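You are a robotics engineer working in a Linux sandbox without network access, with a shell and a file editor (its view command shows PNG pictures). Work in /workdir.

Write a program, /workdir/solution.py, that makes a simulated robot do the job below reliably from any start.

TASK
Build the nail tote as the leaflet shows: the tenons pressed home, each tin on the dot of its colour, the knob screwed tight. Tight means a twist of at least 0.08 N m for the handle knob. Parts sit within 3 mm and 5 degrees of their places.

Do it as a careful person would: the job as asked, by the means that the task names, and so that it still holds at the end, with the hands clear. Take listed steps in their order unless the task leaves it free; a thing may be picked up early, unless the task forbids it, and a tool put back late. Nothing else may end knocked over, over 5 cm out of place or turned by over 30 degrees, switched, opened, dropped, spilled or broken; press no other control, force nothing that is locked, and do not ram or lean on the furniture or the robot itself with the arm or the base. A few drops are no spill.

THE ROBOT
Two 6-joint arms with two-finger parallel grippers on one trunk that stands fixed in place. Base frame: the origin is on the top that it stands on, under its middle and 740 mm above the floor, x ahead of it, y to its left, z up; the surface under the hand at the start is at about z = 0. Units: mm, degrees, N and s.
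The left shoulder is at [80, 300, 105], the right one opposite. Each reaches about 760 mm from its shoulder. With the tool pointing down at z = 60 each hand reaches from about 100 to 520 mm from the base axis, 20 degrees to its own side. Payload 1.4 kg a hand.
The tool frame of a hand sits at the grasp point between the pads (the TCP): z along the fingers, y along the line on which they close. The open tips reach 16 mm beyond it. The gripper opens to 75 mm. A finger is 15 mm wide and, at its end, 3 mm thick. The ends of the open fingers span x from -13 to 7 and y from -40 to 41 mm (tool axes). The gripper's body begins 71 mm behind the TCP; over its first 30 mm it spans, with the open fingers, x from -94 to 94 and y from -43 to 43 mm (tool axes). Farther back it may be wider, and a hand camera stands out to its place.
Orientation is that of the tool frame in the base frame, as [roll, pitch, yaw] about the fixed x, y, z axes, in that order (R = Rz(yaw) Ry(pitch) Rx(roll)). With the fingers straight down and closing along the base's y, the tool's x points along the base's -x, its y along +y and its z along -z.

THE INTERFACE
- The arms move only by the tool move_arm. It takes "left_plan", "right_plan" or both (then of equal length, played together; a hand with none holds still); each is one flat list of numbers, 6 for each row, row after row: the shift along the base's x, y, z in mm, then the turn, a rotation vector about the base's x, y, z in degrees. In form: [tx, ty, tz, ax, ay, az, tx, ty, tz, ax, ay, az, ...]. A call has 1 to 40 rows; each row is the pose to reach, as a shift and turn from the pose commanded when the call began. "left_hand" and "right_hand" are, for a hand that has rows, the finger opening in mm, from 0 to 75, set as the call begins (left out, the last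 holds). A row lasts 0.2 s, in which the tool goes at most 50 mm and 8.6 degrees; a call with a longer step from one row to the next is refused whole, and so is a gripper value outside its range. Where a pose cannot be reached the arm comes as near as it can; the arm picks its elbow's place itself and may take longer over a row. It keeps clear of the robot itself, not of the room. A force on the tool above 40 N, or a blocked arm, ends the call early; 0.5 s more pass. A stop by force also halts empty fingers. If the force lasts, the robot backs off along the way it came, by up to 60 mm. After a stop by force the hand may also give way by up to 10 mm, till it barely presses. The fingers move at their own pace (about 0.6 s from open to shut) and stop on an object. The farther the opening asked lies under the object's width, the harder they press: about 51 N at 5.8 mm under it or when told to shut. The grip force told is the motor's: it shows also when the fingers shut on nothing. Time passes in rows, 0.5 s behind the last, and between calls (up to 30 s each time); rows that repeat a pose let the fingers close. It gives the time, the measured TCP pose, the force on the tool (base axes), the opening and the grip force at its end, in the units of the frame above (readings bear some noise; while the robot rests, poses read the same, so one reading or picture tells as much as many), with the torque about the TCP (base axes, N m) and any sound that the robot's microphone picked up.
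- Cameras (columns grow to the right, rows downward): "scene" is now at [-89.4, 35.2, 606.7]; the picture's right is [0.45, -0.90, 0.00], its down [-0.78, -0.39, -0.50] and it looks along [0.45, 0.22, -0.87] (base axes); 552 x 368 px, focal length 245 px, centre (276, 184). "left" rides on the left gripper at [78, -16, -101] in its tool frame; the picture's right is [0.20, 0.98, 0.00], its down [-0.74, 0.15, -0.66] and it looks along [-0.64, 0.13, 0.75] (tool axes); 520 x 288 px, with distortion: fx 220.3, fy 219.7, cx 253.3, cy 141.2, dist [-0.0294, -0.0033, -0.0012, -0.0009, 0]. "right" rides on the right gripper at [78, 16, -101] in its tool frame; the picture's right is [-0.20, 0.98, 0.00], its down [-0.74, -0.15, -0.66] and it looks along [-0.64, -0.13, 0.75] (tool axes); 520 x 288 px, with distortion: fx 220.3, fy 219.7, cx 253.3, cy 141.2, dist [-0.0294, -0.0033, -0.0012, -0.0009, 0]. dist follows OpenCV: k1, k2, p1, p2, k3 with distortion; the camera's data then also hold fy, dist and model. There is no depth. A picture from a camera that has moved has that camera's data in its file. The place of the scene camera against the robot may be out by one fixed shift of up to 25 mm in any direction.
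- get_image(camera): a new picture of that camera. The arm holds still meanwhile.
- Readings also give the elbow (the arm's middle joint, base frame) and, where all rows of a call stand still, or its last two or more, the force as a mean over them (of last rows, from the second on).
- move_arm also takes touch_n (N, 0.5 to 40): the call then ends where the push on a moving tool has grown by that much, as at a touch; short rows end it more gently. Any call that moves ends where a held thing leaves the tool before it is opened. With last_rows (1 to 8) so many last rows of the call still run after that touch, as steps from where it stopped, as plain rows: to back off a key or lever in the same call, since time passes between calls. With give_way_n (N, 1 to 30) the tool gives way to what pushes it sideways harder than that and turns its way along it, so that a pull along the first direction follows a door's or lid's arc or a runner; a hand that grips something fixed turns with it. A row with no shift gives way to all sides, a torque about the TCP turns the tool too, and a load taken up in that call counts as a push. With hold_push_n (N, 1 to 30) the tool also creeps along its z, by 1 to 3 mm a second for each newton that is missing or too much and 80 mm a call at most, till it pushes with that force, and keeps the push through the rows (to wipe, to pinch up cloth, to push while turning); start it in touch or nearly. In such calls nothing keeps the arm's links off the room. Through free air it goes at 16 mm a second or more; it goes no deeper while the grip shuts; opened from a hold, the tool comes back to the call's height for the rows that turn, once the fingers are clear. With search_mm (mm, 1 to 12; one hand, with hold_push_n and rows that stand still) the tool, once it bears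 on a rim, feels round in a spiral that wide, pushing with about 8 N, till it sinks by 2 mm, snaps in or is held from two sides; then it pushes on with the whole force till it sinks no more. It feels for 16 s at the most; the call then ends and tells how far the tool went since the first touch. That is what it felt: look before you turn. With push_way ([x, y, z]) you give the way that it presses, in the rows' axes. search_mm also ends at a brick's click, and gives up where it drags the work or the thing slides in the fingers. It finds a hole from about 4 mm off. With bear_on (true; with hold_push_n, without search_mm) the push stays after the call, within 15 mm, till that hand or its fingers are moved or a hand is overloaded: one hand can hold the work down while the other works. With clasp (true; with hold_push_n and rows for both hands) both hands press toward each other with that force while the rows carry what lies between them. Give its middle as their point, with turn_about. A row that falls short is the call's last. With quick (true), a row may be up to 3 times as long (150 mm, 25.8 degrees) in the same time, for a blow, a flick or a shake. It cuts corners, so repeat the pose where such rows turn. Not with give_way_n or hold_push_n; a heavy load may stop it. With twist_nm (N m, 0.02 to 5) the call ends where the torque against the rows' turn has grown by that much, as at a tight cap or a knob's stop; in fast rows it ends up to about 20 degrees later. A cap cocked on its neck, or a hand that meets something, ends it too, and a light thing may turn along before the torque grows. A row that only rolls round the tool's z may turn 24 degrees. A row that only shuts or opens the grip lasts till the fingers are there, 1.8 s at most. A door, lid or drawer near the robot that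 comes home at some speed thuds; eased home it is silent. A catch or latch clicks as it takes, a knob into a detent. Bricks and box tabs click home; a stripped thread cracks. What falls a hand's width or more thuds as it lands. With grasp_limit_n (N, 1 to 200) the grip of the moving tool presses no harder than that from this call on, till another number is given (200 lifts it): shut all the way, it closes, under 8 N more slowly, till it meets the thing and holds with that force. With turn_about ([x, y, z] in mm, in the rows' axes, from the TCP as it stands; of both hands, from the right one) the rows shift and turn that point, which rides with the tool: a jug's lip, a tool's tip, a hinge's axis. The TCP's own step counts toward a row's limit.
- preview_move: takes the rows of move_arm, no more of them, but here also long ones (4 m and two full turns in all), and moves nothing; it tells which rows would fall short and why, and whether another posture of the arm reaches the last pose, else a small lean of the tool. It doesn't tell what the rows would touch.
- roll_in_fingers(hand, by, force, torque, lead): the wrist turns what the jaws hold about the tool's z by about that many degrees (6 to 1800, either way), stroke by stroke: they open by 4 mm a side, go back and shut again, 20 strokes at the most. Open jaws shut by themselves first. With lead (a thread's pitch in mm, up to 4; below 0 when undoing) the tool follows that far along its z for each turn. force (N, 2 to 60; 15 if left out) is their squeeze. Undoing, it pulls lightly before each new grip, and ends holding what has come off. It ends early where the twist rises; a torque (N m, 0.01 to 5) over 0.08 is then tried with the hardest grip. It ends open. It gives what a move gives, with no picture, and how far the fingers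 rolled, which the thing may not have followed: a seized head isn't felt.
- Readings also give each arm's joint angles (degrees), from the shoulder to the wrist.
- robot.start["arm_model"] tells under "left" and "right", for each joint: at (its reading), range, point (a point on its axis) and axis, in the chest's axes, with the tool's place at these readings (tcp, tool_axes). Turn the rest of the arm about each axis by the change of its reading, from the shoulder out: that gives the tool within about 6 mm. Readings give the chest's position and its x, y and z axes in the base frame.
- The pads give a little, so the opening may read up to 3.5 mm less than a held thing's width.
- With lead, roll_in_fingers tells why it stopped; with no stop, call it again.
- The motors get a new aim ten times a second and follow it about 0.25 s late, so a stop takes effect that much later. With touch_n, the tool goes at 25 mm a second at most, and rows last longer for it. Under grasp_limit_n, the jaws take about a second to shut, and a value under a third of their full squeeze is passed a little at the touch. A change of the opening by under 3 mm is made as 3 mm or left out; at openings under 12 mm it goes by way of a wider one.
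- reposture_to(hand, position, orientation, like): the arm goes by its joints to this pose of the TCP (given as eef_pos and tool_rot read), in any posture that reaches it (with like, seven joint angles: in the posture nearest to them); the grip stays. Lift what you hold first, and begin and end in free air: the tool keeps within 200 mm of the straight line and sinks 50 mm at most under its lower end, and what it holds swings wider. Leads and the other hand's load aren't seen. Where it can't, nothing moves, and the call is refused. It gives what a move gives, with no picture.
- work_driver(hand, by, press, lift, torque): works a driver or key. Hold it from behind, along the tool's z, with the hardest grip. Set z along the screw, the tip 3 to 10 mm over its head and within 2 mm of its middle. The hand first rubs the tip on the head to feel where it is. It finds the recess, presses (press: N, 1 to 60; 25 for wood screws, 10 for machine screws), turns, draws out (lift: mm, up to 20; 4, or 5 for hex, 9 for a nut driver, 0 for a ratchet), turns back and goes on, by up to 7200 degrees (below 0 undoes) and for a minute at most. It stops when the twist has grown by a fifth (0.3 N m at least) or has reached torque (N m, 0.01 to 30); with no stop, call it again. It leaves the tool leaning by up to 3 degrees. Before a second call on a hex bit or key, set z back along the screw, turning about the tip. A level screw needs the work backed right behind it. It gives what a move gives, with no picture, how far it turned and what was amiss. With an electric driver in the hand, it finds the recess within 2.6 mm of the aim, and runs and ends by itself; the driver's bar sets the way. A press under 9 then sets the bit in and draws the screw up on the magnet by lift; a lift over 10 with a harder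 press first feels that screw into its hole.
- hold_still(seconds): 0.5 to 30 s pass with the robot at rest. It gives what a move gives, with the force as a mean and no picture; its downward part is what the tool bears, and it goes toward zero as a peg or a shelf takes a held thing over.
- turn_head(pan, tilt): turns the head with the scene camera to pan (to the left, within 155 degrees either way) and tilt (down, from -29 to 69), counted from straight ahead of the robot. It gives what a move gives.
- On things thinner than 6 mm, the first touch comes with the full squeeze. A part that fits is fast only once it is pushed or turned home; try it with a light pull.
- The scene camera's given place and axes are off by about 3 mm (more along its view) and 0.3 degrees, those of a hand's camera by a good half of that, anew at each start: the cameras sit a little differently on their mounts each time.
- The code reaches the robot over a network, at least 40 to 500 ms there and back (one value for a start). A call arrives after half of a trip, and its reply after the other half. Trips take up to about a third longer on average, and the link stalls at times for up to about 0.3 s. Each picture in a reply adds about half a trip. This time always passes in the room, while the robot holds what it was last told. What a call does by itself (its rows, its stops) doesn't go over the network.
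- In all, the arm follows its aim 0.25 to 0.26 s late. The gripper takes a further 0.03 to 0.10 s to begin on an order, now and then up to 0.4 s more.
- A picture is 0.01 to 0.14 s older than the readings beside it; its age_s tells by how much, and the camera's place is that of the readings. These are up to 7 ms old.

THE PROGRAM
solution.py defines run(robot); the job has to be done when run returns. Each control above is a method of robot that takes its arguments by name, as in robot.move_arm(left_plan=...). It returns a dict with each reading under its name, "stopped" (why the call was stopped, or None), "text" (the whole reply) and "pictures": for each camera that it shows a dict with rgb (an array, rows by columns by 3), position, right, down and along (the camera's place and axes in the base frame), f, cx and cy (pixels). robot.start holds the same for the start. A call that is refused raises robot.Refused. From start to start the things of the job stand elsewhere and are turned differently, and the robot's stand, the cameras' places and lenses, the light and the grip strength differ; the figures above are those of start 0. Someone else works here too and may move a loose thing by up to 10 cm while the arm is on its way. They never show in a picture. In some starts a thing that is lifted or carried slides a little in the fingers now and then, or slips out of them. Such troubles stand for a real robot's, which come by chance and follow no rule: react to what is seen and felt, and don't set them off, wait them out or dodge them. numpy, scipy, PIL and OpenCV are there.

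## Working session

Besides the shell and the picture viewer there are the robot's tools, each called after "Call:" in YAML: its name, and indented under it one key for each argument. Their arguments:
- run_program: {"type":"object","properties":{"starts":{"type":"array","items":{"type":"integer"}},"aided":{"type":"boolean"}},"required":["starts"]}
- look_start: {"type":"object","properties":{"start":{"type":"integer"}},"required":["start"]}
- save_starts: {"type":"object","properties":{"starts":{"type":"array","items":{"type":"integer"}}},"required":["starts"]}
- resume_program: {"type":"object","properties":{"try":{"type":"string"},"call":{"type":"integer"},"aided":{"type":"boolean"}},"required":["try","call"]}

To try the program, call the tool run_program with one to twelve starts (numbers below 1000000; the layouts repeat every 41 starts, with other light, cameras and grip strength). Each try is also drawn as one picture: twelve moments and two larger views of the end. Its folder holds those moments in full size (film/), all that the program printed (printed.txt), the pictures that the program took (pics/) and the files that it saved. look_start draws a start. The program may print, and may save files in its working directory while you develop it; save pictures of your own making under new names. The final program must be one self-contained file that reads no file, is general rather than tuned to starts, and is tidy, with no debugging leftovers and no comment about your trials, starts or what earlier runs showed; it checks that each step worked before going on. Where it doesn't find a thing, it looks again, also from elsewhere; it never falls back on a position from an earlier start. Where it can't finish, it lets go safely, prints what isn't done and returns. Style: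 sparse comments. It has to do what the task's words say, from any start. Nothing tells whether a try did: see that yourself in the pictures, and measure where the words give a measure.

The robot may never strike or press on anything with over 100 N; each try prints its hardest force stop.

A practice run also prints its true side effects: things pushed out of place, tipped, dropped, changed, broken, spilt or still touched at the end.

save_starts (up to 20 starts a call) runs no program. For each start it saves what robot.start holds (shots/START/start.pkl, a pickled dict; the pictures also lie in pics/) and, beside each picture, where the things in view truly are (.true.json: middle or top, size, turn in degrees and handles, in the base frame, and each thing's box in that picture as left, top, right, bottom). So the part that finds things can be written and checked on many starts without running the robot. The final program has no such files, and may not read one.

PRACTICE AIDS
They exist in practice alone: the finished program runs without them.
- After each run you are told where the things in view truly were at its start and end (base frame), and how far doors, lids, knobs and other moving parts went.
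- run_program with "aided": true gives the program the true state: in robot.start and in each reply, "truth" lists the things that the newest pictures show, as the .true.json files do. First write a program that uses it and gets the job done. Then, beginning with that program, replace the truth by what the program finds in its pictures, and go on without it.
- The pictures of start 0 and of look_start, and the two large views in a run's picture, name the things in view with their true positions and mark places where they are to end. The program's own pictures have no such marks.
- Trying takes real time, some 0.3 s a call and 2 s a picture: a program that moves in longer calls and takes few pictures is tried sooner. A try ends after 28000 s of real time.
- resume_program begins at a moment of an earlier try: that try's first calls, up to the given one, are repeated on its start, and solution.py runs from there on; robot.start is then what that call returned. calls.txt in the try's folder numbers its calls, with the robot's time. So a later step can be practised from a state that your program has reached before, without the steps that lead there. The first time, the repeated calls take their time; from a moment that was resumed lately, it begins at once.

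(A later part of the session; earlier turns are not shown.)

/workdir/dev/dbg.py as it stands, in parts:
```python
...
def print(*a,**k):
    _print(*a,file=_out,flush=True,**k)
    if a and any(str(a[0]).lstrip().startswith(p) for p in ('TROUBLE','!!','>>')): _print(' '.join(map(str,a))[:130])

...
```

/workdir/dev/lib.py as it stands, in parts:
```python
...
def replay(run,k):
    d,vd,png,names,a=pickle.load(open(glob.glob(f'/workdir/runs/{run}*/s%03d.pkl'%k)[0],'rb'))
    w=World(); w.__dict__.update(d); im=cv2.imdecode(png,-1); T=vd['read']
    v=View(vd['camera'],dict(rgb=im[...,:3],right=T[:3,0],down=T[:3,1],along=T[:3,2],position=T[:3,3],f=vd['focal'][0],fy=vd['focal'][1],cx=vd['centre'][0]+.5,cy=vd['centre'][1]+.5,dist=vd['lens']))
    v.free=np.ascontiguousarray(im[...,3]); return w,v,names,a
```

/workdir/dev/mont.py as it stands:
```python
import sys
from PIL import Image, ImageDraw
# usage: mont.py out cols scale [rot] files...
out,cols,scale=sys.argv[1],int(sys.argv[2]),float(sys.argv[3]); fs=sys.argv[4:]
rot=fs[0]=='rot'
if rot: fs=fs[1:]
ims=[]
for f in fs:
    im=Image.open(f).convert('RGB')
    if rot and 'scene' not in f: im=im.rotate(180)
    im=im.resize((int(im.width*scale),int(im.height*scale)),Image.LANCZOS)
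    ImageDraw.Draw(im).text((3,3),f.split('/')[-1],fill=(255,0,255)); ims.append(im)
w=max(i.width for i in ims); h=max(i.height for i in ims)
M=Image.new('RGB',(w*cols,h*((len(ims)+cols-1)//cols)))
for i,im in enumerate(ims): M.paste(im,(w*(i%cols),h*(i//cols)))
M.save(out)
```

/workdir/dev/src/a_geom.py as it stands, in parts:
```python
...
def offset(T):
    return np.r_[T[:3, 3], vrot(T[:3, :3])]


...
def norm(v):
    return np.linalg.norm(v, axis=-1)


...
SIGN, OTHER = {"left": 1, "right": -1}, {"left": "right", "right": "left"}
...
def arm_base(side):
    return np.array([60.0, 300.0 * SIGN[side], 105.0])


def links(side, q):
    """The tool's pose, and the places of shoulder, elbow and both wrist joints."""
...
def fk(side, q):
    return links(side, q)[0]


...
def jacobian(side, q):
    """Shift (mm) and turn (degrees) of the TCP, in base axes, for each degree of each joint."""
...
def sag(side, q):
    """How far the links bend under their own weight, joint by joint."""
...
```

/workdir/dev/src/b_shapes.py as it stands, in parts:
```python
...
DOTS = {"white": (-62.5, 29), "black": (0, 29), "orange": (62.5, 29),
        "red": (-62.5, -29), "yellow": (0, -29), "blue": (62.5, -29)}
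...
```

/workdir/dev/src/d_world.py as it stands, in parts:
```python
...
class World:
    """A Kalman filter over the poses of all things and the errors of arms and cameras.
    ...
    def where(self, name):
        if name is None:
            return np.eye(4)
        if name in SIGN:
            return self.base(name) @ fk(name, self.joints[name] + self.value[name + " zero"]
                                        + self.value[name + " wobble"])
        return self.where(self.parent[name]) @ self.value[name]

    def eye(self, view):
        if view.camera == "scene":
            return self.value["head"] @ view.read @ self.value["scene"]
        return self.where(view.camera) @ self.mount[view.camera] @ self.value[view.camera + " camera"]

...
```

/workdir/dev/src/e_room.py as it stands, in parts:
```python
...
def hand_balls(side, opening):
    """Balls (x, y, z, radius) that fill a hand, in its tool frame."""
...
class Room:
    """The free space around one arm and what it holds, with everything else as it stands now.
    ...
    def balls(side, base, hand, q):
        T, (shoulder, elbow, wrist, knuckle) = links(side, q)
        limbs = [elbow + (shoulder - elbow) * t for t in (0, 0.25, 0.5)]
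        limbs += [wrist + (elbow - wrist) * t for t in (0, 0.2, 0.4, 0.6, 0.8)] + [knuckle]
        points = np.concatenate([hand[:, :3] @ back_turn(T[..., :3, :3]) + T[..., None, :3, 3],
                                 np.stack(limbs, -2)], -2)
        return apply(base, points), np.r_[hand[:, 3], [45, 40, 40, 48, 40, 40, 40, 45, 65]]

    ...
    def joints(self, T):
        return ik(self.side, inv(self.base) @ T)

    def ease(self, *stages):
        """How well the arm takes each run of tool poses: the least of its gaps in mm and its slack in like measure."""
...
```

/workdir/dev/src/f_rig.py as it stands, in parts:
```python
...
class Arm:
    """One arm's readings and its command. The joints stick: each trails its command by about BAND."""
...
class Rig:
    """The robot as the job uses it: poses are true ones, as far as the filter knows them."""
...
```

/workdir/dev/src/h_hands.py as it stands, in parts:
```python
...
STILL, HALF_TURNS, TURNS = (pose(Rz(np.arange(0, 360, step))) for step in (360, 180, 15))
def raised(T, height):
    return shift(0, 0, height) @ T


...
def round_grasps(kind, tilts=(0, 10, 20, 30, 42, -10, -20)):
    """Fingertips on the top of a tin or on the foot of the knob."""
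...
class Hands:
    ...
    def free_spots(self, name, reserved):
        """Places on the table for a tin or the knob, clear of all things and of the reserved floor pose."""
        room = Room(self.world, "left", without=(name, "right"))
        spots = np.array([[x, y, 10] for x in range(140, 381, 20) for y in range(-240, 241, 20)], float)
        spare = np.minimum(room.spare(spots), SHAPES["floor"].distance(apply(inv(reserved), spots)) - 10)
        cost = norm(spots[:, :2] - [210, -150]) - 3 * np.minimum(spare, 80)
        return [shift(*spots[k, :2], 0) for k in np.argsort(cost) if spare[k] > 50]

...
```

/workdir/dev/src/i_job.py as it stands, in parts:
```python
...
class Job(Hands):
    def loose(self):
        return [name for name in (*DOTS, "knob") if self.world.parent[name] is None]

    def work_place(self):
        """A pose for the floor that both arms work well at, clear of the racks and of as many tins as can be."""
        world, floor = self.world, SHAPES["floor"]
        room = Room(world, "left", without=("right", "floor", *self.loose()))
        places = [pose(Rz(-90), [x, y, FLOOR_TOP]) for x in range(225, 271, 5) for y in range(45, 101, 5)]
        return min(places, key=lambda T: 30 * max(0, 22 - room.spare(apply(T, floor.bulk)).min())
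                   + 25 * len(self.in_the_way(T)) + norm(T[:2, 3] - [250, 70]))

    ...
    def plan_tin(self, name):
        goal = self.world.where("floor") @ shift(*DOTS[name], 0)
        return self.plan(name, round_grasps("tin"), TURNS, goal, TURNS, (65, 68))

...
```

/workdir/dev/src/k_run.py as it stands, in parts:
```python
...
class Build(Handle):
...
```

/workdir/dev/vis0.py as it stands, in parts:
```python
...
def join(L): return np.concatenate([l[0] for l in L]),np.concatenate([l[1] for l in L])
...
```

View /tmp/a.png

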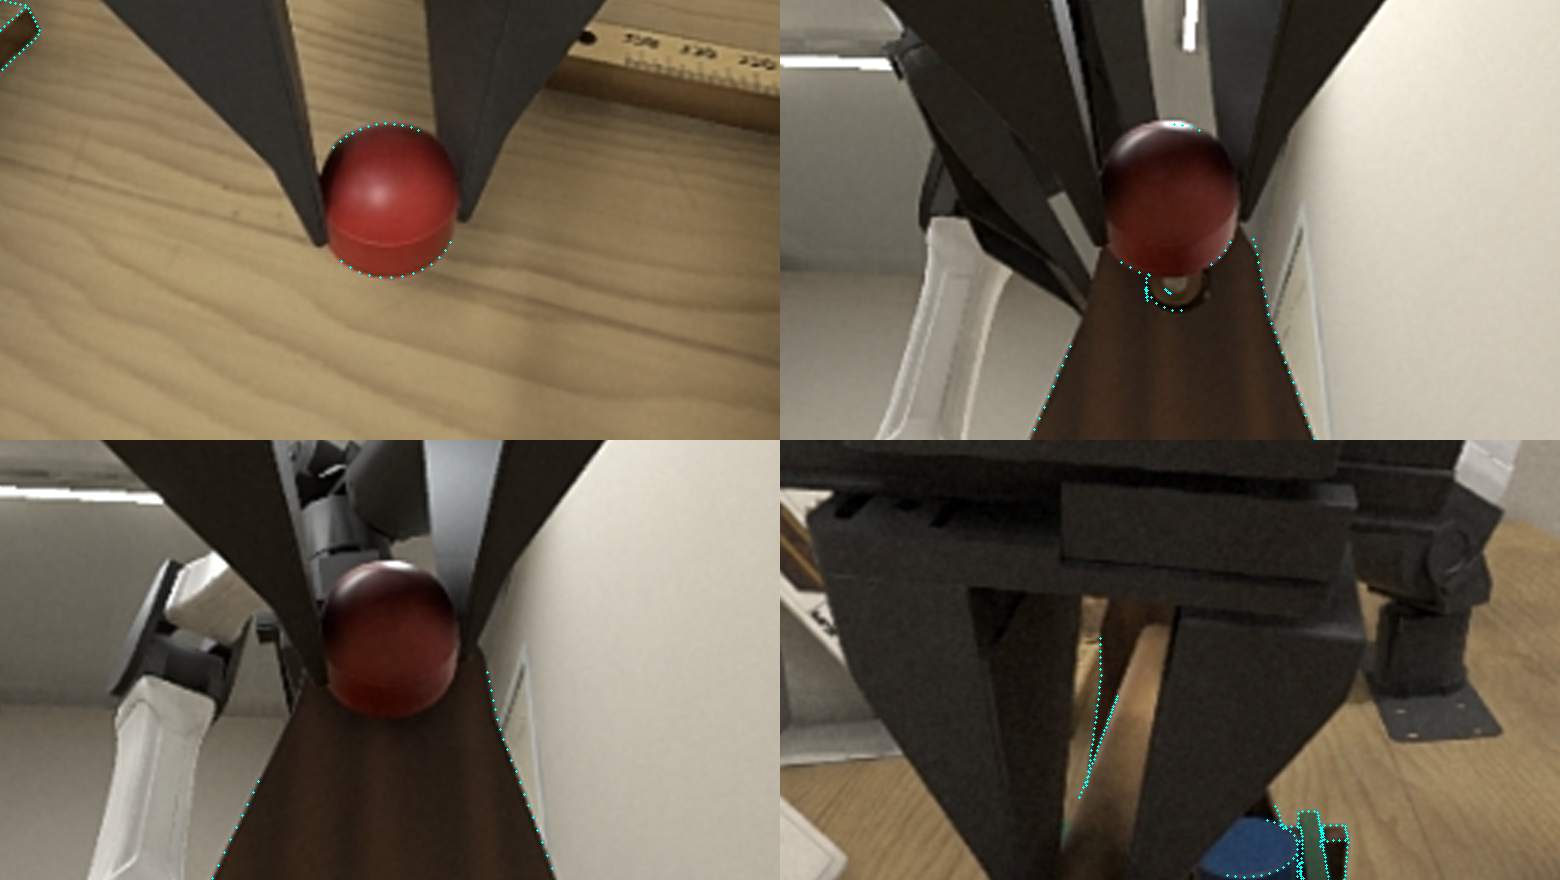

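```bash
cd /workdir/dev; cat > f1.py <<'EOF'
from lib import *
import sys
def load(run):
    out=[]
    for f in sorted(glob.glob(f'/workdir/runs/{run}*/fric.pkl')):
        h=open(f,'rb'); rows=[]
        while True:
            try: rows.append(pickle.load(h))
            except Exception: break
        out.append((f.split('/')[-2],rows))
    return out
def torque(side,q): 
    return sag(side,q)/np.array([1,.04,.05,.14,.12,1])
if __name__=='__main__':
  for name,rows in load(sys.argv[1]):
    for side in SIGN:
        line=[]
        for j in range(6):
            X=[];Y=[]
            for s,q0,aims,aim,q,st,ld,c1,c2,F in rows:
                if s!=side or c1!='follow' or len(aims)<4: continue
                d=aims[-1][j]-aims[-4][j]; e=aims[-1][j]-aims[-2][j]
                if abs(d)>.8 and d*e>=0 and abs(q[j]-q0[j])>1 and (q[j]-q0[j])*d>0:
                    X.append([1,np.sign(d),torque(s,q)[j],np.sign(d)*abs(torque(s,q)[j])]); Y.append(aim[j]-q[j])
            if len(Y)<15: continue
            X=np.array(X);Y=np.array(Y); r=[]
            for n in (2,4):
                w=np.ones(len(Y))
                for _ in range(5):
                    c=np.linalg.lstsq(X[:,:n]*w[:,None],Y*w,rcond=None)[0]; e=Y-X[:,:n]@c; w=1/np.sqrt(1+(e/.3)**2)
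                r.append((c,1.48*np.median(abs(e))))
            if j in (1,2,3): line.append('j%d n%d [%.2f %.2f]±%.2f [%s]±%.2f'%(j,len(Y),*r[0][0],r[0][1],' '.join('%.2f'%v for v in r[1][0]),r[1][1]))
            else: line.append('j%d [%.2f %.2f]±%.2f'%(j,*r[0][0],r[0][1]))
        if line: print(name[-2:],side[0],' | '.join(line))
EOF
python3 f1.py 039
```

```text
t0 l j0 [0.11 0.35]±0.20 | j1 n58 [0.03 0.78]±0.33 [-0.04 0.33 -0.01 0.11]±0.22 | j2 n107 [-0.20 1.14]±0.22 [0.74 0.74 -0.19 0.08]±0.19 | j3 n95 [0.00 0.93]±0.22 [0.00 0.91 0.00 0.10]±0.23 | j4 [0.03 1.01]±0.31 | j5 [0.07 0.82]±0.28
t0 r j0 [0.00 0.41]±0.15 | j1 n75 [-0.03 0.45]±0.35 [0.03 0.10 -0.08 0.19]±0.25 | j2 n82 [-0.11 1.08]±0.22 [1.06 -0.42 -0.24 0.30]±0.21 | j3 n65 [-0.03 0.84]±0.30 [-0.01 0.75 -0.01 0.19]±0.25 | j4 [0.05 0.76]±0.21 | j5 [0.01 0.90]±0.32
t1 l j0 [0.05 0.47]±0.15 | j1 n30 [-0.16 1.04]±0.53 [-0.02 0.20 -0.05 0.14]±0.20 | j2 n76 [-0.10 1.01]±0.26 [0.81 -0.33 -0.18 0.27]±0.25 | j3 n70 [-0.07 0.93]±0.31 [-0.02 0.84 -0.21 0.23]±0.30 | j4 [0.05 0.92]±0.20 | j5 [-0.01 1.08]±0.35
t1 r j0 [-0.02 0.52]±0.24 | j1 n16 [0.02 0.84]±0.33 [-0.00 0.48 -0.03 0.13]±0.17 | j2 n22 [-0.24 1.15]±0.29 [0.14 -0.78 -0.08 0.37]±0.24 | j3 n22 [0.04 1.09]±0.31 [0.15 0.90 -0.22 0.34]±0.18
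t2 r j2 n17 [-0.37 1.12]±0.29 [-1.35 -0.51 0.21 0.34]±0.28 | j3 n15 [0.20 0.98]±0.28 [0.28 1.00 -0.52 -0.03]±0.23
t3 l j0 [0.00 0.47]±0.16 | j1 n59 [-0.00 1.02]±0.42 [-0.00 0.23 -0.03 0.14]±0.22 | j2 n113 [-0.04 1.13]±0.29 [-1.06 0.25 0.20 0.18]±0.31 | j3 n105 [-0.21 1.15]±0.31 [-0.12 1.05 -0.33 0.20]±0.30 | j4 [0.00 0.98]±0.21 | j5 [-0.02 1.02]±0.22
t3 r j0 [0.03 0.46]±0.25 | j1 n31 [0.15 0.74]±0.18 [0.05 0.30 -0.05 0.15]±0.20 | j2 n41 [-0.21 1.17]±0.29 [0.46 -0.94 -0.13 0.40]±0.22 | j3 n41 [-0.04 1.20]±0.32 [0.07 1.03 -0.17 0.30]±0.29 | j4 [-0.01 0.88]±0.26 | j5 [0.03 1.01]±0.24
```

```bash
cd /workdir/dev; cat > f2.py <<'EOF'
from f1 import *
D=load('039')
C={}
for j in range(6):
    X=[];Y=[];G=[]
    for name,rows in D:
        for s,q0,aims,aim,q,st,ld,c1,c2,F in rows:
            if c1!='follow' or len(aims)<4: continue
            d=aims[-1][j]-aims[-4][j]; e=aims[-1][j]-aims[-2][j]
            if abs(d)>.8 and d*e>=0 and abs(q[j]-q0[j])>1 and (q[j]-q0[j])*d>0:
                t=torque(s,q)[j]; X.append([t,np.sign(d),np.sign(d)*abs(t)]); Y.append(aim[j]-q[j]); G.append((ld or '').split(' ')[0] if ld not in DOTS else 'tin')
    X=np.array(X);Y=np.array(Y);G=np.array(G); w=np.ones(len(Y))
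    for _ in range(6):
        c=np.linalg.lstsq(X*(w*(G==''))[:,None],Y*w*(G==''),rcond=None)[0]; e=Y-X@c; w=1/np.sqrt(1+(e/.3)**2)
    C[j]=c; print(j,len(Y),c,'±%.2f'%(1.48*np.median(abs(e))),'tau',np.percentile(X[:,0],[5,50,95]),{str(g):round(float(np.median(e[G==g])),2) for g in set(G) if (G==g).sum()>5} if j in (1,2,3) else '')
print('settle: excess lead -> motion (quartiles), n')
for j in range(6):
    X=[];Y=[]
    for name,rows in D:
        for s,q0,aims,aim,q,st,ld,c1,c2,F in rows:
            if c1!='settle' or abs(aim[j]-st[2][j])<.02: continue
            t=torque(s,q)[j]; lag=aim[j]-q0[j]-C[j][0]*t; way=np.sign(lag); X.append(abs(lag)-C[j][1]-C[j][2]*abs(t)); Y.append((q[j]-q0[j])*way)
    X=np.array(X);Y=np.array(Y); e=[-1,0,.15,.3,.45,.6,.8,1.1,1.6]
    print(j,' | '.join('%.2f: %s n%d'%(np.mean(X[(X>a)&(X<=b)]),' '.join('%.2f'%v for v in np.percentile(Y[(X>a)&(X<=b)],[20,50,80])),((X>a)&(X<=b)).sum()) for a,b in zip(e,e[1:]) if ((X>a)&(X<=b)).sum()>3))
EOF
python3 f2.py
```

```text
0 262 [0.   0.45 0.  ] ±0.19 tau [0. 0. 0.] 
1 284 [-0.02  0.32  0.13] ±0.25 tau [1.29 3.91 9.63] {'': -0.01, 'knob': -0.06, 'side': 0.07, 'rod': 0.05, 'end': -0.34, 'tin': -0.13, 'cross': -0.11}
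2 462 [-0.02  0.42  0.13] ±0.30 tau [4.51 4.95 5.66] {'': 0.0, 'knob': -0.03, 'side': -0.09, 'rod': -0.05, 'end': -0.21, 'long': 0.1, 'tin': -0.34, 'cross': -0.06, 'floor': -0.59}
3 414 [-0.    0.83  0.46] ±0.32 tau [-0.25  0.26  1.06] {'': -0.01, 'knob': 0.33, 'side': -0.22, 'rod': -0.14, 'end': -0.36, 'long': -0.38, 'tin': -0.09, 'cross': 0.11, 'floor': 0.48}
4 164 [-0.78  0.81  1.  ] ±0.22 tau [-0.29  0.    0.18] 
5 226 [0.   0.95 0.  ] ±0.30 tau [0. 0. 0.] 
settle: excess lead -> motion (quartiles), n
0 0.38: 0.36 0.42 0.49 n4 | 0.53: 0.51 0.59 0.66 n7 | 0.73: 0.47 0.69 0.90 n5 | 0.96: 0.74 0.85 1.06 n8 | 1.30: 1.18 1.36 1.59 n9
1 -0.23: 0.03 0.11 0.14 n26 | 0.10: 0.07 0.10 0.20 n17 | 0.23: 0.09 0.17 0.37 n18 | 0.38: 0.13 0.36 0.59 n28 | 0.52: 0.40 0.53 0.78 n31 | 0.71: 0.37 0.64 0.96 n29 | 0.93: 0.67 0.96 1.21 n33 | 1.28: 1.01 1.18 1.37 n15
2 0.22: 0.09 0.18 0.22 n5 | 0.39: 0.33 0.65 0.76 n10 | 0.53: 0.58 0.64 0.68 n4 | 0.68: 0.25 0.97 1.26 n8 | 0.95: 0.61 0.81 1.08 n5
3 -0.27: 0.16 0.33 0.73 n56 | 0.07: 0.31 0.38 0.75 n14 | 0.25: 0.27 0.40 0.76 n20 | 0.38: 0.23 0.50 0.62 n34 | 0.54: 0.49 0.61 0.99 n18 | 0.70: 0.55 0.70 1.23 n22 | 0.91: 0.55 0.72 1.16 n19 | 1.33: 0.66 0.97 1.21 n20
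4 0.25: 0.30 0.42 0.46 n8 | 0.40: 0.28 0.48 0.69 n15 | 0.54: 0.46 0.59 0.80 n32 | 0.71: 0.59 0.77 0.84 n43 | 0.91: 0.70 0.91 1.10 n55 | 1.27: 1.02 1.21 1.44 n35
5 0.08: 0.22 0.29 0.56 n5 | 0.25: 0.27 0.43 0.61 n22 | 0.39: 0.38 0.49 0.79 n34 | 0.51: 0.44 0.62 0.83 n33 | 0.70: 0.66 0.80 0.99 n67 | 0.93: 0.83 1.00 1.19 n73 | 1.29: 1.09 1.28 1.52 n70
```

```bash
cd /workdir/dev; cat > f3.py <<'EOF'
from f1 import *
D=load('039')
B0=np.array([.45,.32,.42,.83,.85,.95]); B1=np.array([0,.13,.13,.4,.5,0])
for j in range(6):
    R=[]
    for name,rows in D:
        for s,q0,aims,aim,q,st,ld,c1,c2,F in rows:
            if c1!='settle' or abs(aim[j]-st[2][j])<.02: continue
            band=B0[j]+B1[j]*abs(torque(s,q)[j]); way=np.sign(aim[j]-st[2][j])
            R.append([(aim[j]-st[2][j])*way,(st[2][j]-q0[j])*way,band,(q[j]-q0[j])*way,(aim[j]-q[j])*way])
    R=np.array(R)
    for tag,m in (('same',R[:,1]>.3*R[:,2]),('rev ',R[:,1]<=.3*R[:,2])):
        r=R[m&(R[:,0]<4)]
        if len(r)<8: continue
        X=np.c_[r[:,1],r[:,2],r[:,3]]; w=np.ones(len(r))
        c=np.linalg.lstsq(X,r[:,4],rcond=None)[0]; e=r[:,4]-X@c
        print(j,tag,len(r),'final lag = %.2f*lag0 + %.2f*band + %.2f*step ±%.2f | vs lag0 %.2f±%.2f | vs band %.2f±%.2f'%(*c,e.std(),np.mean(r[:,4]-r[:,1]),np.std(r[:,4]-r[:,1]),np.mean(r[:,4]-r[:,2]),np.std(r[:,4]-r[:,2])))
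# idle joints
for j in range(6):
    m=[abs(q[j]-q0[j]) for name,rows in D for s,q0,aims,aim,q,st,ld,c1,c2,F in rows if c1=='settle' and abs(aim[j]-st[2][j])<.02]
    print('idle',j,len(m),np.percentile(m,[50,80,95]))
EOF
python3 f3.py
```

```text
0 same 14 final lag = 0.19*lag0 + 0.82*band + -0.06*step ±0.14 | vs lag0 -0.03±0.19 | vs band -0.03±0.14
0 rev  24 final lag = 0.30*lag0 + 1.55*band + -0.16*step ±0.16 | vs lag0 0.80±0.20 | vs band -0.03±0.19
1 same 97 final lag = 0.88*lag0 + 0.23*band + -0.28*step ±0.21 | vs lag0 -0.01±0.27 | vs band -0.01±0.38
1 rev  109 final lag = 0.29*lag0 + 1.19*band + -0.05*step ±0.24 | vs lag0 1.73±0.59 | vs band -0.06±0.26
2 same 21 final lag = 0.65*lag0 + 0.43*band + -0.22*step ±0.25 | vs lag0 -0.13±0.35 | vs band -0.05±0.37
2 rev  22 final lag = 0.63*lag0 + 1.82*band + -0.66*step ±0.31 | vs lag0 1.79±0.43 | vs band -0.12±0.48
3 same 93 final lag = 0.80*lag0 + 0.50*band + -0.63*step ±0.35 | vs lag0 -0.10±0.51 | vs band -0.17±0.54
3 rev  114 final lag = -0.11*lag0 + 0.93*band + -0.51*step ±0.48 | vs lag0 1.58±0.67 | vs band -0.26±0.54
4 same 59 final lag = 0.78*lag0 + 0.40*band + -0.17*step ±0.18 | vs lag0 0.04±0.21 | vs band 0.16±0.36
4 rev  139 final lag = 0.58*lag0 + 1.89*band + -0.36*step ±0.20 | vs lag0 1.70±0.31 | vs band 0.02±0.28
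5 same 123 final lag = 0.16*lag0 + 0.73*band + -0.00*step ±0.24 | vs lag0 -0.05±0.33 | vs band -0.12±0.24
5 rev  216 final lag = 0.01*lag0 + 1.12*band + -0.16*step ±0.21 | vs lag0 1.67±0.32 | vs band -0.06±0.22
idle 0 416 [0.05 0.1  0.21]
idle 1 248 [0.09 0.23 0.46]
idle 2 410 [0.08 0.21 0.39]
idle 3 246 [0.14 0.29 0.5 ]
idle 4 255 [0.1  0.23 0.47]
idle 5 96 [0.13 0.29 0.68]
```

```bash
cd /workdir/dev; cat > f4.py <<'EOF'
from f1 import *
D=load('039')
B0=np.array([.45,.32,.42,.83,.85,.95]); B1=np.array([0,.13,.13,.4,.5,0]); R={}
for name,rows in D:
    for s,q0,aims,aim,q,st,ld,c1,c2,F in rows:
        if c1!='follow' or len(aims)<4: continue
        band=B0+B1*abs(torque(s,q)); lev=jacobian(s,q)[2]/Arm.STIFFNESS
        for j in (1,2,3,4):
            d=aims[-1][j]-aims[-4][j]; e=aims[-1][j]-aims[-2][j]
            if abs(d)>.8 and d*e>=0 and abs(q[j]-q0[j])>1 and (q[j]-q0[j])*d>0:
                R.setdefault((ld or '').split(' ')[0] if ld not in DOTS else 'tin',[]).append((lev[j],aim[j]-q[j]-band[j]*np.sign(d)))
for k,r in R.items():
    r=np.array(r); r=r[abs(r[:,1])<1.5]; print(k,len(r),'weight %.2f'%(r[:,0]@r[:,1]/(r[:,0]@r[:,0])),'± %.2f'%(r[:,1].std()/np.sqrt(r[:,0]@r[:,0])))
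EOF
python3 f4.py; cd ../runs; grep -h "  set \|  pick \(white\|black\|orange\|red\|yellow\|blue\)" 039_start[03]/log.txt | cut -c1-130 | head -30;  grep -h "tenon\|notch\|press" 039_start[013]/log.txt | cut -c1-120
```

```text
 765 weight 0.23 ± 0.04
tin 116 weight 1.50 ± 0.16
floor 20 weight 3.16 ± 0.67
cross 60 weight 0.60 ± 0.12
end 59 weight 1.85 ± 0.26
long 27 weight -0.73 ± 0.35
side 86 weight 0.61 ± 0.24
rod 45 weight 0.25 ± 0.14
knob 141 weight -0.16 ± 0.10
  pick white right [  1.3   0.1 -21.8] [ 0.8 -0.8  0.5] [ 0.8 -0.8  0.5]
  pick white right [  7.9   4.4 -20.7] [-0.5  0.8  0.8] [-0.5  0.8  0.8]
  set [-0.2 -0.6  4.4 -1.  -0.2  2.1] [ 1.4 -0.2  1.1 -0.  -0.4  0.2] [-0.9 -1.4]
  pick black right [  2.3   2.8 -21.4] [-0.1 -0.3  0.4] [-0.1 -0.3  0.4]
  set [ 0.1  0.   0.6  0.3  0.2 -4. ] [ 0.7  0.4  0.1 -0.1 -0.1 -0.1] [-0.2  1. ]
  pick orange left [  4.2  -0.2 -21.4] [-1.8  0.1  0.6] [-1.1  3.2 -2. ]
  set [-0.1  0.6  4.6  0.8  0.3  1.4] [0.3 2.3 1.3 0.4 0.2 0.1] [-2.  -1.5]
  pick red left [ -4.2  -2.  -22.8] [1.1 0.6 0.7] [1.1 0.6 0.7]
  set [ 0.3 -0.4  2.7  0.   0.2  0.5] [ 0.7 -0.1  1.8 -0.1  0.  -0.3] [0.6 0.6]
  pick yellow left [  0.1  -0.7 -21.5] [ 0.3 -0.1  0.9] [ 0.3 -0.1  0.9]
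  set [ 0.2  0.3  4.3  0.1 -0.  -0.1] [-0.7  1.2  1.2  0.1 -0.  -0.1] [-1.4 -0.9]
  pick blue right [  1.7   1.5 -20.9] [-1.4 -1.6 -2.9] [-0.9 -2.4 -1.7]
  set [-0.7 -0.3  3.8  0.3  0.1  2.3] [-1.2  0.8  0.6  0.1  0.2  0. ] [1.5 0.3]
  pick white left [ -0.9  -3.9 -22.6] [ 1.7 -0.2  1.5] [1.7 0.  1.2]
  set [-0.6  0.6  3.9  0.   0.   0.2] [-1.8 -0.7  1.1 -0.1  0.   0.6] [-1.6 -0.1]
  pick black right [  3.2   0.6 -23.3] [-0.7 -1.  -1. ] [ 0.3 -1.1  1.7]
  set [ 0.3  0.2  3.6 -1.2 -0.4  2.9] [-1.1  1.3  0.5 -0.6 -0.2  0.7] [-0.2 -1.9]
  pick orange left [  2.1  -8.1 -23.7] [-0.2  0.8 -2.1] [ 0.5  0.1 -1. ]
  set [-0.4 -0.6  4.3 -0.   0.3  0. ] [-0.5  0.   1.   0.3  0.1 -0.1] [ 0.8 -0.6]
  pick red right [  8.1   2.6 -21.3] [-1.5  2.3 -1.4] [-0.7 -0.1 -0.4]
  set [-0.3  0.6  2.4  0.  -0.   0.5] [ 2.7 -0.8  1.7 -0.1 -0.7  0.1] [-2.9 -0.3]
  pick yellow right [  3.3   3.8 -21.6] [-1.7 -1.9 -0.2] [-0.2 -0.9 -1.4]
  set [-0.  -0.6  3.7  0.1 -0.5 -4.6] [ 0.7 -1.2  1.6 -0.3 -0.6 -0.2] [0.4 0.6]
  pick blue left [  8.8  -2.3 -20.1] [-2.3 -1.4 -0.9] [-1.4 -1.  -0.5]
  set [ 0.7  0.1  5.   0.1 -0.1 -0.1] [ 1.4  0.6  1.2  0.2 -0.3 -0.2] [0.5 1. ]
  tenon (1, 1, 1) [ 3.9  4.8  5.5  4.4 10.7 11.2] [1.2 3.9 1.3 0.6 0.1 0.2]
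== CK cross 1 pressed call 95 pic 38 t 154.4
  press cross 1 17 True
  tenon (1, -1, 1) [ 1.4  4.1  5.2  4.7 11.  11.7] [ 2.5 -5.4  1.6 -0.8 -0.2  0.3]
== CK cross 2 pressed call 150 pic 47 t 219.8
  press cross 2 17 True
  tenon (-1, 1, 1) [ 5.1  5.6  6.   6.5  9.4 10.5] [-4.2  3.3  1.8  0.3  0.1 -0.5]
== CK end 1 pressed call 202 pic 56 t 288.4
  press end 1 17 True
  tenon (1, -1, 1) [ 3.6  4.4  3.4  1.2  9.3 10.6] [ 3.1 -2.6  1.4 -0.5 -0.6 -0.7]
== CK end 2 pressed call 250 pic 65 t 346.3
  press end 2 17 True
  notch [-2.   2.1 42.2  0.3  0.4 -0.5] [-1.6  1.6 18.   0.1  0.3 -0.7]
  notch [ 0.3 -0.  25.2 -0.1 -0.2 -0.1] [-0.1 -0.2 11.8  0.  -0.  -0.2]
  notch [ 1.  -0.  45.   0.7 -0.3 -0.7] [ 0.9 -1.4 19.5 -0.4 -0.4 -0.1]
  notch [ 1.2 -0.9 24.8 -0.3 -0.3 -0.7] [ 1.3  0.5 -0.   0.2 -0.2 -0.4]
  notch [ 0.2  0.  42.2  0.1  0.3  0.4] [ 0.8  0.9  0.2  0.4 -0.3  0.1]
  tenon (1, -1, 1) [ 3.9  2.9  5.1  4.7  9.4 10.7] [ 2.  -3.8  1.8 -1.1 -0.1  0.2]
== CK cross 1 pressed call 94 pic 38 t 136.8
  press cross 1 17 True
  tenon (1, 1, 1) [ 2.4  4.7  4.1  2.5 11.6 11.2] [1.5 2.6 1.1 0.5 0.1 0.7]
== CK cross 2 pressed call 141 pic 47 t 199.5
  press cross 2 17 True
  tenon (1, 1, 1) [4.7 5.  6.3 5.5 0.6 3. ] [11.7  7.5 10.   0.7 -2.   0.4]
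  tenon (-1, 1, 1) [ 5.1  4.8  7.2  6.4 11.1 10.6] [-5.3  5.6  1.4  1.2  0.6 -0.8]
== CK end 1 pressed call 210 pic 58 t 280.8
  press end 1 17 True
  tenon (1, -1, 1) [ 0.8  4.9  2.3  4.9  7.3 11.1] [ 2.1  0.5  1.8  0.2 -0.1 -0.6]
== CK end 2 pressed call 258 pic 67 t 334.1
  press end 2 17 True
  notch [-0.  -2.1 43.2 -0.4 -0.2  0.1] [ 1.1 -0.5 18.3  0.2 -0.3  0. ]
  notch [-0.4 -1.5 22.9 -0.4 -0.2 -0.8] [-1.2  1.9 11.3  0.1 -0.2  0.4]
  notch [ 0.6 -1.1 41.1 -0.1  0.   0.4] [ 4.8 -0.7 18.1  0.3 -0.7 -0.2]
  notch [-0.2  0.1 20.2 -0.2  0.8 -0.1] [-0.5  0.2 -1.  -0.1 -0.   0.3]
  notch [ 0.7 -1.4 39.  -0.7 -0.  -0.7] [ 1.4 -0.2 -0.2 -0.3  0.1 -0. ]
  tenon (1, -1, 1) [ 0.1 -0.2 -0.4] [-5.5 -9.2 15.4 -2.   6.3  0.1]
  tenon (1, 1, 1) [ 5.3  4.5  4.7  3.5 10.7 11.6] [ 1.1  3.3  1.1  0.6 -0.2  0. ]
== CK cross 1 pressed call 89 pic 36 t 126.4
  press cross 1 17 True
  tenon (1, 1, 1) [0.7 0.3 0.2] [-2.6  5.  15.8  0.7  5.9 -0.2]
  tenon (-1, -1, 1) [4.  4.5 5.7 6.8 0.6 1.9] [-4.5 -5.3 11.9 -1.5  0.5  0.1]
  tenon (-1, 1, 1) [ 2.4  4.6  5.3  4.4 10.  11.9] [-7.3  3.3  1.5  0.8  1.2 -0.4]
== CK cross 2 pressed call 178 pic 49 t 225.6
  press cross 2 17 True
  tenon (-1, 1, 1) [ 4.1  5.7  7.4  6.4 11.2 10.6] [-1.9  6.1  1.   1.   0.3 -0.4]
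== CK end 1 pressed call 234 pic 58 t 298.9
  press end 1 17 True
  tenon (1, -1, 1) [ 1.3  3.7  4.4  3.8  7.2 11.5] [ 4.8 -0.6  1.4 -0.  -0.8 -1. ]
== CK end 2 pressed call 284 pic 67 t 359.4
  press end 2 17 True
  notch [-2.1  1.7 41.9  0.3  0.3 -0.8] [-1.9 -0.5 18.9 -0.6  0.5 -0.8]
  notch [-0.1 -0.1 24.  -0.   0.1 -0.5] [ 0.1 -0.8 19.1 -0.   0.1 -0.2]
  notch [-0.3  0.5 26.3  0.3  0.4  0.3] [ 0.3  0.2 10.3  0.  -0.   0.2]
  notch [-0.  -0.1 41.8 -0.3  0.4  0.3] [ 2.  -2.6 19.8 -0.3  0.1 -0.3]
  notch [ 1.6 -0.2 23.7 -0.6  0.3  0.2] [ 2.7  1.   1.4  0.2 -0.8 -0. ]
  notch [-1.9 -3.6 42.3 -1.   0.5 -0.2] [-0.   2.7  0.2  0.1  0.3  0.7]
```

```bash
cd /workdir; python3 -c "
import json
d=json.load(open('shots/3/pics/000_scene.true.json'))
for t in d['things'][:30]:
    if t['name'] in ('tote floor','red nail tin','handle rod','handle knob','tote end'): print(json.dumps(t)[:400])
"; ls runs/039_start3 | grep -v -E '^[os][0-9]' | tr '\n' ' '; ls runs/039_start3/film | head -30 | tr '\n' ' '
```

```text
{"name": "tote floor", "centre": [260.0, 70.0, 7.0], "size": [236.0, 150.0, 14.0], "yaw": -90.0, "tilt": 0, "foot_top_z": [0.0, 14.0], "box": [229, 168, 321, 227]}
{"name": "red nail tin", "centre": [400.0, -234.0, 29.0], "size": [41.0, 41.0, 58.0], "yaw": 117.0, "tilt": 0, "foot_top_z": [0.0, 58.0], "box": [377, 152, 398, 174]}
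{"name": "handle rod", "centre": [409.0, 290.0, 22.0], "size": [26.0, 26.0, 226.0], "yaw": 0.0, "tilt": 90, "foot_top_z": [8.0, 36.0], "box": [177, 136, 249, 150]}
{"name": "tote end", "centre": [260.0, 331.0, 87.0], "size": [12.0, 144.0, 166.0], "yaw": -90.0, "tilt": 0, "foot_top_z": [4.0, 170.0], "box": [161, 144, 196, 206]}
{"name": "tote end", "centre": [260.0, 373.0, 87.0], "size": [12.0, 144.0, 166.0], "yaw": -90.0, "tilt": 0, "foot_top_z": [4.0, 170.0], "box": [155, 143, 171, 196]}
{"name": "handle knob", "centre": [134.0, 156.0, 11.0], "size": [28.0, 28.0, 22.0], "yaw": -103.0, "tilt": 0, "foot_top_z": [0.0, 22.0], "box": [231, 229, 243, 241]}
calls.txt ck_black.pkl ck_blue.pkl ck_cross1.pkl ck_cross1pressed.pkl ck_cross2.pkl ck_cross2pressed.pkl ck_end1.pkl ck_end1pressed.pkl ck_end2.pkl ck_end2pressed.pkl ck_floor.pkl ck_knob.pkl ck_long.pkl ck_orange.pkl ck_red.pkl ck_rod.pkl ck_rod2.pkl ck_side1.pkl ck_side2.pkl ck_tight.pkl ck_white.pkl ck_yellow.pkl film film.png fric.pkl log.txt pics printed.txt solution.py 00_0s.png 01_46s.png 02_81s.png 03_121s.png 04_175s.png 05_245s.png 06_381s.png 07_527s.png 08_689s.png 09_792s.png 10_928s.png 11_1061s.png 
```

```bash
cd /workdir/dev; tail -n 60 ../runs/039_start1/log.txt | grep -v "^ *\(File\|~\|\^\)" | head -14 | cut -c1-160; grep -n "" ../runs/039_start1/calls.txt | sed -n '372,384p' | cut -c1-200; cat > off.py <<'EOF'
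from lib import *
class Stub:
    class Refused(Exception): pass
def offline(run,tag=None,pic=None):
    job=Build.__new__(Build); job.plans={}; job.rig=Rig.__new__(Rig); w=World()
    if pic: w=replay(run,pic)[0]
    else:
        d,arms,n,extra=pickle.load(open(glob.glob(f'/workdir/runs/{run}*/ck_{tag}.pkl')[0],'rb')); w.__dict__.update(d)
    job.world=job.rig.world=w; return job,w
EOF
python3 - <<'EOF'
from off import *
job,w=offline('039_start2',pic=31)
print({n:w.where(n)[:2,3].round() for n in job.loose()},offset(w.where('floor')))
pl=job.work_place(); print(offset(pl),[s[:2,3] for s in job.free_spots('knob',pl)[:60:3]])
for side in SIGN:
    room=Room(w,side,50,('knob',OTHER[side]),False)
    for g in round_grasps('knob'):
        T=w.where('knob')@TURNS@g.G; print(side,g.cost*15,room.ease(T).max().round(1),room.ease(T,g.out(T,.5),g.out(T),raised(T,65)).max().round(1),end=' | ')
    print()
from f1 import load
for s,q0,aims,aim,q,st,ld,c1,c2,F in load('039_start1')[0][1][-14:-8]:
    print(s,c1,c2,ld,q0.round(),q.round(),fk(s,q)[:3,3].round(),links(s,q)[1][3].round())
EOF
```

```text
  see 79 l floor 0.50 long 0.73 side1 0.66 side2 0.25 cross1 0.53 cross2 0.62 end1 0.51
  see 80 l floor 0.53 long 0.69 side1 0.46 side2 0.60 cross1 0.66 cross2 0.63 end1 0.55
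  pick side 1 left [ -0.4  -4.5 -16.2] [ 0.9  3.4 -1.7] [-0.8  1.4 -0.3]
  grip left 0 7.0 50.0
  see 81 l floor 0.46 long 0.75 side1 0.71 side2 0.80 cross1 0.72 cross2 0.61 end1 0.64 end2 0.61
  see 82 r floor 0.56 long 0.74 side1 0.48 side2 0.59 cross1 0.59 cross2 0.50 end1 0.33 end2 0.56
  see 83 l floor 0.66 long 0.70 side1 0.64 side2 0.79 cross1 0.67 cross2 0.59 end1 0.61 end2 0.43
  see 84 r floor 0.51 long 0.75 side1 0.54 side2 0.53 cross1 0.60 cross2 0.52 end1 0.37 end2 0.57 rod 0.20
  notch [ 0.6 -1.1 41.1 -0.1  0.   0.4] [ 4.8 -0.7 18.1  0.3 -0.7 -0.2]
  see 85 l long 0.66 side1 0.68 side2 0.80 cross1 0.50 cross2 0.49 end1 0.60 end2 0.34
  see 86 r floor 0.49 long 0.76 side1 0.42 side2 0.58 cross1 0.61 cross2 0.55 end1 0.39 end2 0.55 rod 0.39
  notch [-0.2  0.1 20.2 -0.2  0.8 -0.1] [-0.5  0.2 -1.  -0.1 -0.   0.3]
  grip left 21.0 21.1 0.1
  see 87 l floor 0.68 long 0.55 side1 0.79 side2 0.82 cross1 0.48 cross2 0.40 end1 0.59 end2 0.35
372:372 459.8 s move_arm
373:373 460.9 s move_arm
374:374 462.5 s move_arm
375:375 463.6 s move_arm
376:376 464.6 s move_arm
377:377 466.7 s move_arm
378:378 468.3 s move_arm
379:379 473.4 s move_arm
380:380 477.8 s move_arm
381:381 478.0 s preview_move
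382:382 484.1 s move_arm
383:383 484.2 s get_image
384:384 484.8 s get_image
{'white': array([ 258., -220.]), 'black': array([ 394., -116.]), 'orange': array([ 316., -140.]), 'red': array([83., 11.]), 'yellow': array([ 139., -240.]), 'blue': array([ 192., -175.]), 'knob': array([202.,  44.])} [201.72 200.41  14.05  -0.03   0.06 -88.02]
[225.  70.  14.   0.   0. -90.] []
left 0.0 23.1 23.1 | left 10.0 22.3 22.3 | left 20.0 21.3 21.3 | left 30.0 19.9 19.9 | left 42.0 17.9 17.9 | left 10.0 23.0 23.0 | left 20.0 22.7 17.6 | 
right 0.0 23.1 23.1 | right 10.0 22.4 22.4 | right 20.0 21.3 21.3 | right 30.0 19.9 19.9 | right 42.0 17.9 17.9 | right 10.0 23.0 23.0 | right 20.0 22.6 22.6 | 
left settle enter_notches side 2 [ 43. -15. 125.  50.  67. -44.] [ 43. -14. 125.  50.  67. -44.] [217. 101.  91.] [227. 142. 257.]
left settle enter_notches side 2 [ 43. -14. 125.  50.  67. -44.] [ 43. -15. 125.  50.  68. -44.] [219. 102.  95.] [225. 145. 261.]
left settle enter_notches side 2 [ 43. -15. 125.  50.  68. -44.] [ 43. -14. 125.  50.  67. -45.] [217. 101.  91.] [227. 142. 257.]
left follow line side 2 [ 43. -14. 125.  50.  67. -45.] [ 44. -14. 127.  48.  68. -44.] [217. 102.  85.] [224. 143. 251.]
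left follow line side 2 [ 44. -14. 127.  48.  68. -44.] [ 44. -13. 131.  43.  67. -44.] [217. 101.  62.] [226. 142. 228.]
left follow line side 2 [ 44. -13. 131.  43.  67. -44.] [ 44. -12. 133.  40.  67. -44.] [216. 100.  51.] [225. 141. 217.]
```

```bash
cd /workdir/dev; sed -n '/CK white/,$p' ../runs/039_start1/log.txt | grep -v "^ *\(File\|~\|\^\)" | head -12 | cut -c1-160; python3 - <<'EOF'
from off import *
from f1 import load
for s,q0,aims,aim,q,st,ld,c1,c2,F in load('039_start1')[0][1][-5:]:
    print(s,c1,c2,ld,q0.round(),q.round(),fk(s,q)[:3,3].round(),links(s,q)[1][3].round())
job,w=offline('039_start1',pic=95); print({n:w.where(n)[:2,3].round() for n in job.loose()})
p=job.plan_tin('white'); print(p.score,p.side,p.grasp and p.grasp.cost*15)
for k in (96,97):
    w2=replay('039_start1',k)[0]; print(w2.joints['right'],w2.where('right')[:3,3],w2.load('right'),[v.round() for v in links('right',w2.joints['right'])[1]])
EOF
python3 mont.py /tmp/a.png 3 1 ../runs/039_start1/o095*.jpg ../runs/039_start1/o096*.jpg ../runs/039_start1/film/11*.png >/dev/null; python3 -c "
import cv2; i=cv2.imread('/tmp/a.png'); print(i.shape); cv2.imwrite('/tmp/a.png',cv2.resize(i,None,fx=1500/i.shape[1],fy=1500/i.shape[1],interpolation=cv2.INTER_AREA))"
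```

```text
== CK white call 410 pic 96 t 502.8
  tin right 8.6 42.0
  !! t=506  ["right hand : row 7 (row 7: the arm would meet the robot's body; short by 15.0 mm and 3.0 degrees)"]
  !! t=514  ["right hand : row 1 (row 1: the arm would meet the robot's body; short by 22.0 mm and 4.0 degrees)"]
  TROUBLE the right arm fell short 96
  see 97 s floor 0.74 long 0.81 side1 0.82 side2 0.82 cross1 0.67 cross2 0.68 end1 0.71 end2 0.72 rod 0.55
  tin right 8.6 42.0
  !! t=523  ["right hand : row 15 (row 15: the arm would meet the robot's body; short by 16.0 mm and 4.0 degrees)"]
  !! t=525  ["right hand : row 1 (row 1: the arm would meet the robot's body; short by 21.0 mm and 5.0 degrees)"]
  TROUBLE the right arm fell short 97
  see 98 s floor 0.73 long 0.82 side1 0.82 side2 0.82 cross1 0.67 cross2 0.68 end1 0.71 end2 0.73 rod 0.55
  tin right 8.6 42.0
left follow go None [ 42. -15. 128.  48.  67. -46.] [-47. -19.  96.  82.  94.   6.] [193. 454. 228.] [186. 437. 398.]
right follow go None [ 51. -49. 146.  41. 103.  14.] [-50. -19.  95.  80.  94.   3.] [ 190. -471.  235.] [ 180. -445.  404.]
right follow go None [ 43. -49. 145.  43. 102.  14.] [-50. -19.  95.  80.  94.   3.] [ 190. -471.  234.] [ 180. -445.  403.]
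right follow go None [ 44. -49. 144.  43. 102.  14.] [-50. -18.  94.  80.  94.   3.] [ 191. -472.  236.] [ 181. -446.  405.]
right follow go None [ 43. -49. 145.  43. 101.  14.] [-50. -19.  95.  80.  94.   3.] [ 191. -471.  236.] [ 181. -445.  405.]
{'white': array([ 199., -160.]), 'black': array([70., 47.]), 'orange': array([283., -89.]), 'red': array([437., -96.]), 'yellow': array([367., -55.]), 'blue': array([ 433., -186.]), 'knob': array([105., 169.])}
8.602518142690023 right 42.0
[ 77.32 -25.9  139.05  19.56 103.5   11.76] [130.55  -5.73 110.43] None [array([  64., -280.,  105.]), array([  39., -393.,  342.]), array([  94., -150.,  301.]), array([106., -97., 251.])]
[-50.63 -18.74  95.37  80.14  93.6    2.66] [ 169.21 -470.47  233.79] None [array([  73., -315.,  105.]), array([  19., -250.,  355.]), array([ 161., -423.,  470.]), array([ 180., -446.,  402.])]
(576, 3120, 3)
```

View /tmp/a.png

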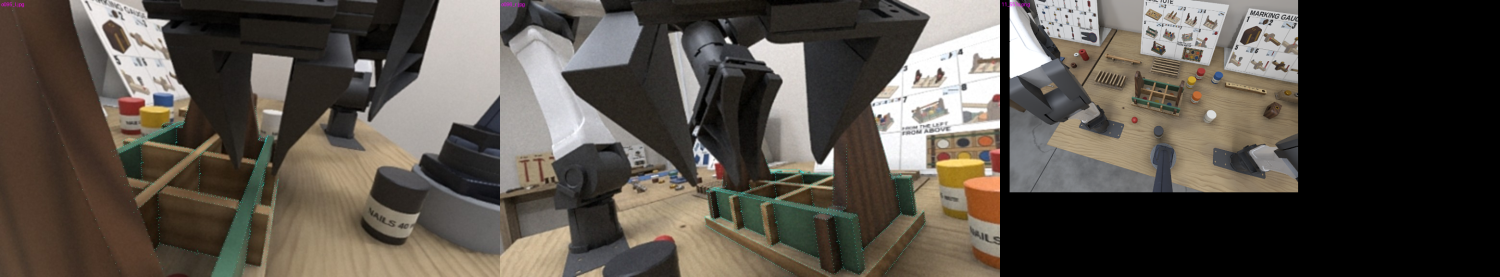

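```bash
cd /workdir/dev; python3 - <<'EOF'
from off import *
from f1 import load
def own(side,q):
    P,r=Room.balls(side,np.eye(4),hand_balls(side,62),q); out=[]
    for B in ([[*arm_base(side)[:2],z,45] for z in (20,70,120)],Room.MAST):
        B=np.array(B); g=(norm(P[:,None]-B[:,:3])-B[:,3]-r[:,None])[np.r_[np.arange(len(r)-9),np.arange(len(r)-6,len(r))]]; out+=[g.min().round(),np.unravel_index(g.argmin(),g.shape)[0]-len(g)]
    return out
for s,q0,aims,aim,q,st,ld,c1,c2,F in load('039_start1')[0][1][-4:]:
    print(own(s,q0),[v.round() for v in links(s,q0)[1]],fk(s,q0)[:3,3].round())
for name,rows in load('039')+load('019'):
    g=np.array([own(r[0],r[4]) for r in rows]); qs=np.array([r[4] for r in rows]); print(name,np.sort(g[:,0])[:5],np.sort(g[:,2])[:5],qs.min(0).round(),qs.max(0).round())
EOF
grep -h "robot's body" ../runs/*/printed.txt ../runs/*/log.txt | sort | uniq | cut -c1-200 | head
```

```text
[np.float64(23.0), np.int64(-7), np.float64(154.0), np.int64(-67)] [array([  73., -284.,  105.]), array([ -52., -439.,  280.]), array([ 106., -243.,  308.]), array([ 137., -205.,  253.])] [ 206. -161.  103.]
[np.float64(20.0), np.int64(-7), np.float64(171.0), np.int64(-7)] [array([  75., -286.,  105.]), array([ -70., -422.,  279.]), array([ 112., -251.,  312.]), array([ 148., -218.,  257.])] [ 218. -182.  104.]
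[np.float64(19.0), np.int64(-7), np.float64(171.0), np.int64(-7)] [array([  74., -286.,  105.]), array([ -70., -424.,  278.]), array([ 111., -252.,  315.]), array([ 146., -218.,  259.])] [ 217. -182.  107.]
[np.float64(20.0), np.int64(-7), np.float64(171.0), np.int64(-7)] [array([  75., -286.,  105.]), array([ -72., -423.,  277.]), array([ 111., -252.,  312.]), array([ 147., -219.,  257.])] [ 218. -182.  105.]
039_start0 [17. 17. 20. 21. 21.] [19. 19. 24. 25. 26.] [ -58.  -40.   51.  -83.   20. -109.] [109.  42. 170.  87. 137. 111.]
039_start1 [71. 73. 73. 73. 73.] [46. 50. 86. 87. 88.] [-58. -29.  37.   9.  61. -72.] [ 77.  53. 144.  87. 126.  59.]
039_start2 [12. 12. 12. 12. 16.] [ 62.  71. 103. 103. 103.] [-60. -41.  54.  34.  88.  -6.] [ 78.  40. 143.  83. 114.  66.]
039_start3 [46. 47. 48. 49. 50.] [22. 41. 41. 41. 41.] [ -57.  -40.   39.  -79.   20. -112.] [105.  53. 165.  86. 141. 106.]
  !! t=506  ["right hand : row 7 (row 7: the arm would meet the robot's body; short by 15.0 mm and 3.0 degrees)"]
  !! t=514  ["right hand : row 1 (row 1: the arm would meet the robot's body; short by 22.0 mm and 4.0 degrees)"]
  !! t=523  ["right hand : row 15 (row 15: the arm would meet the robot's body; short by 16.0 mm and 4.0 degrees)"]
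  !! t=525  ["right hand : row 1 (row 1: the arm would meet the robot's body; short by 21.0 mm and 5.0 degrees)"]
  !! t=534  ["right hand : row 15 (row 15: the arm would meet the robot's body; short by 18.0 mm and 4.0 degrees)"]
  !! t=536  ["right hand : row 1 (row 1: the arm would meet the robot's body; short by 20.0 mm and 5.0 degrees)"]
  !! t=544  ["right hand : row 15 (row 15: the arm would meet the robot's body; short by 16.0 mm and 4.0 degrees)"]
  !! t=546  ["right hand : row 1 (row 1: the arm would meet the robot's body; short by 19.0 mm and 5.0 degrees)"]
left hand would fall short: row 1, 2, 3, 4, 5, 6, 7, 8, 9, 10, 11, 12, 13, 14, 15, 16, 17, 18, 19, 20, 21, 22, 23, 24, 25, 26, 27, 28, 29, 30, 31, 32, 33, 34, 35, 36, 37, 38, 39, 40 (row 1: the arm wo
```

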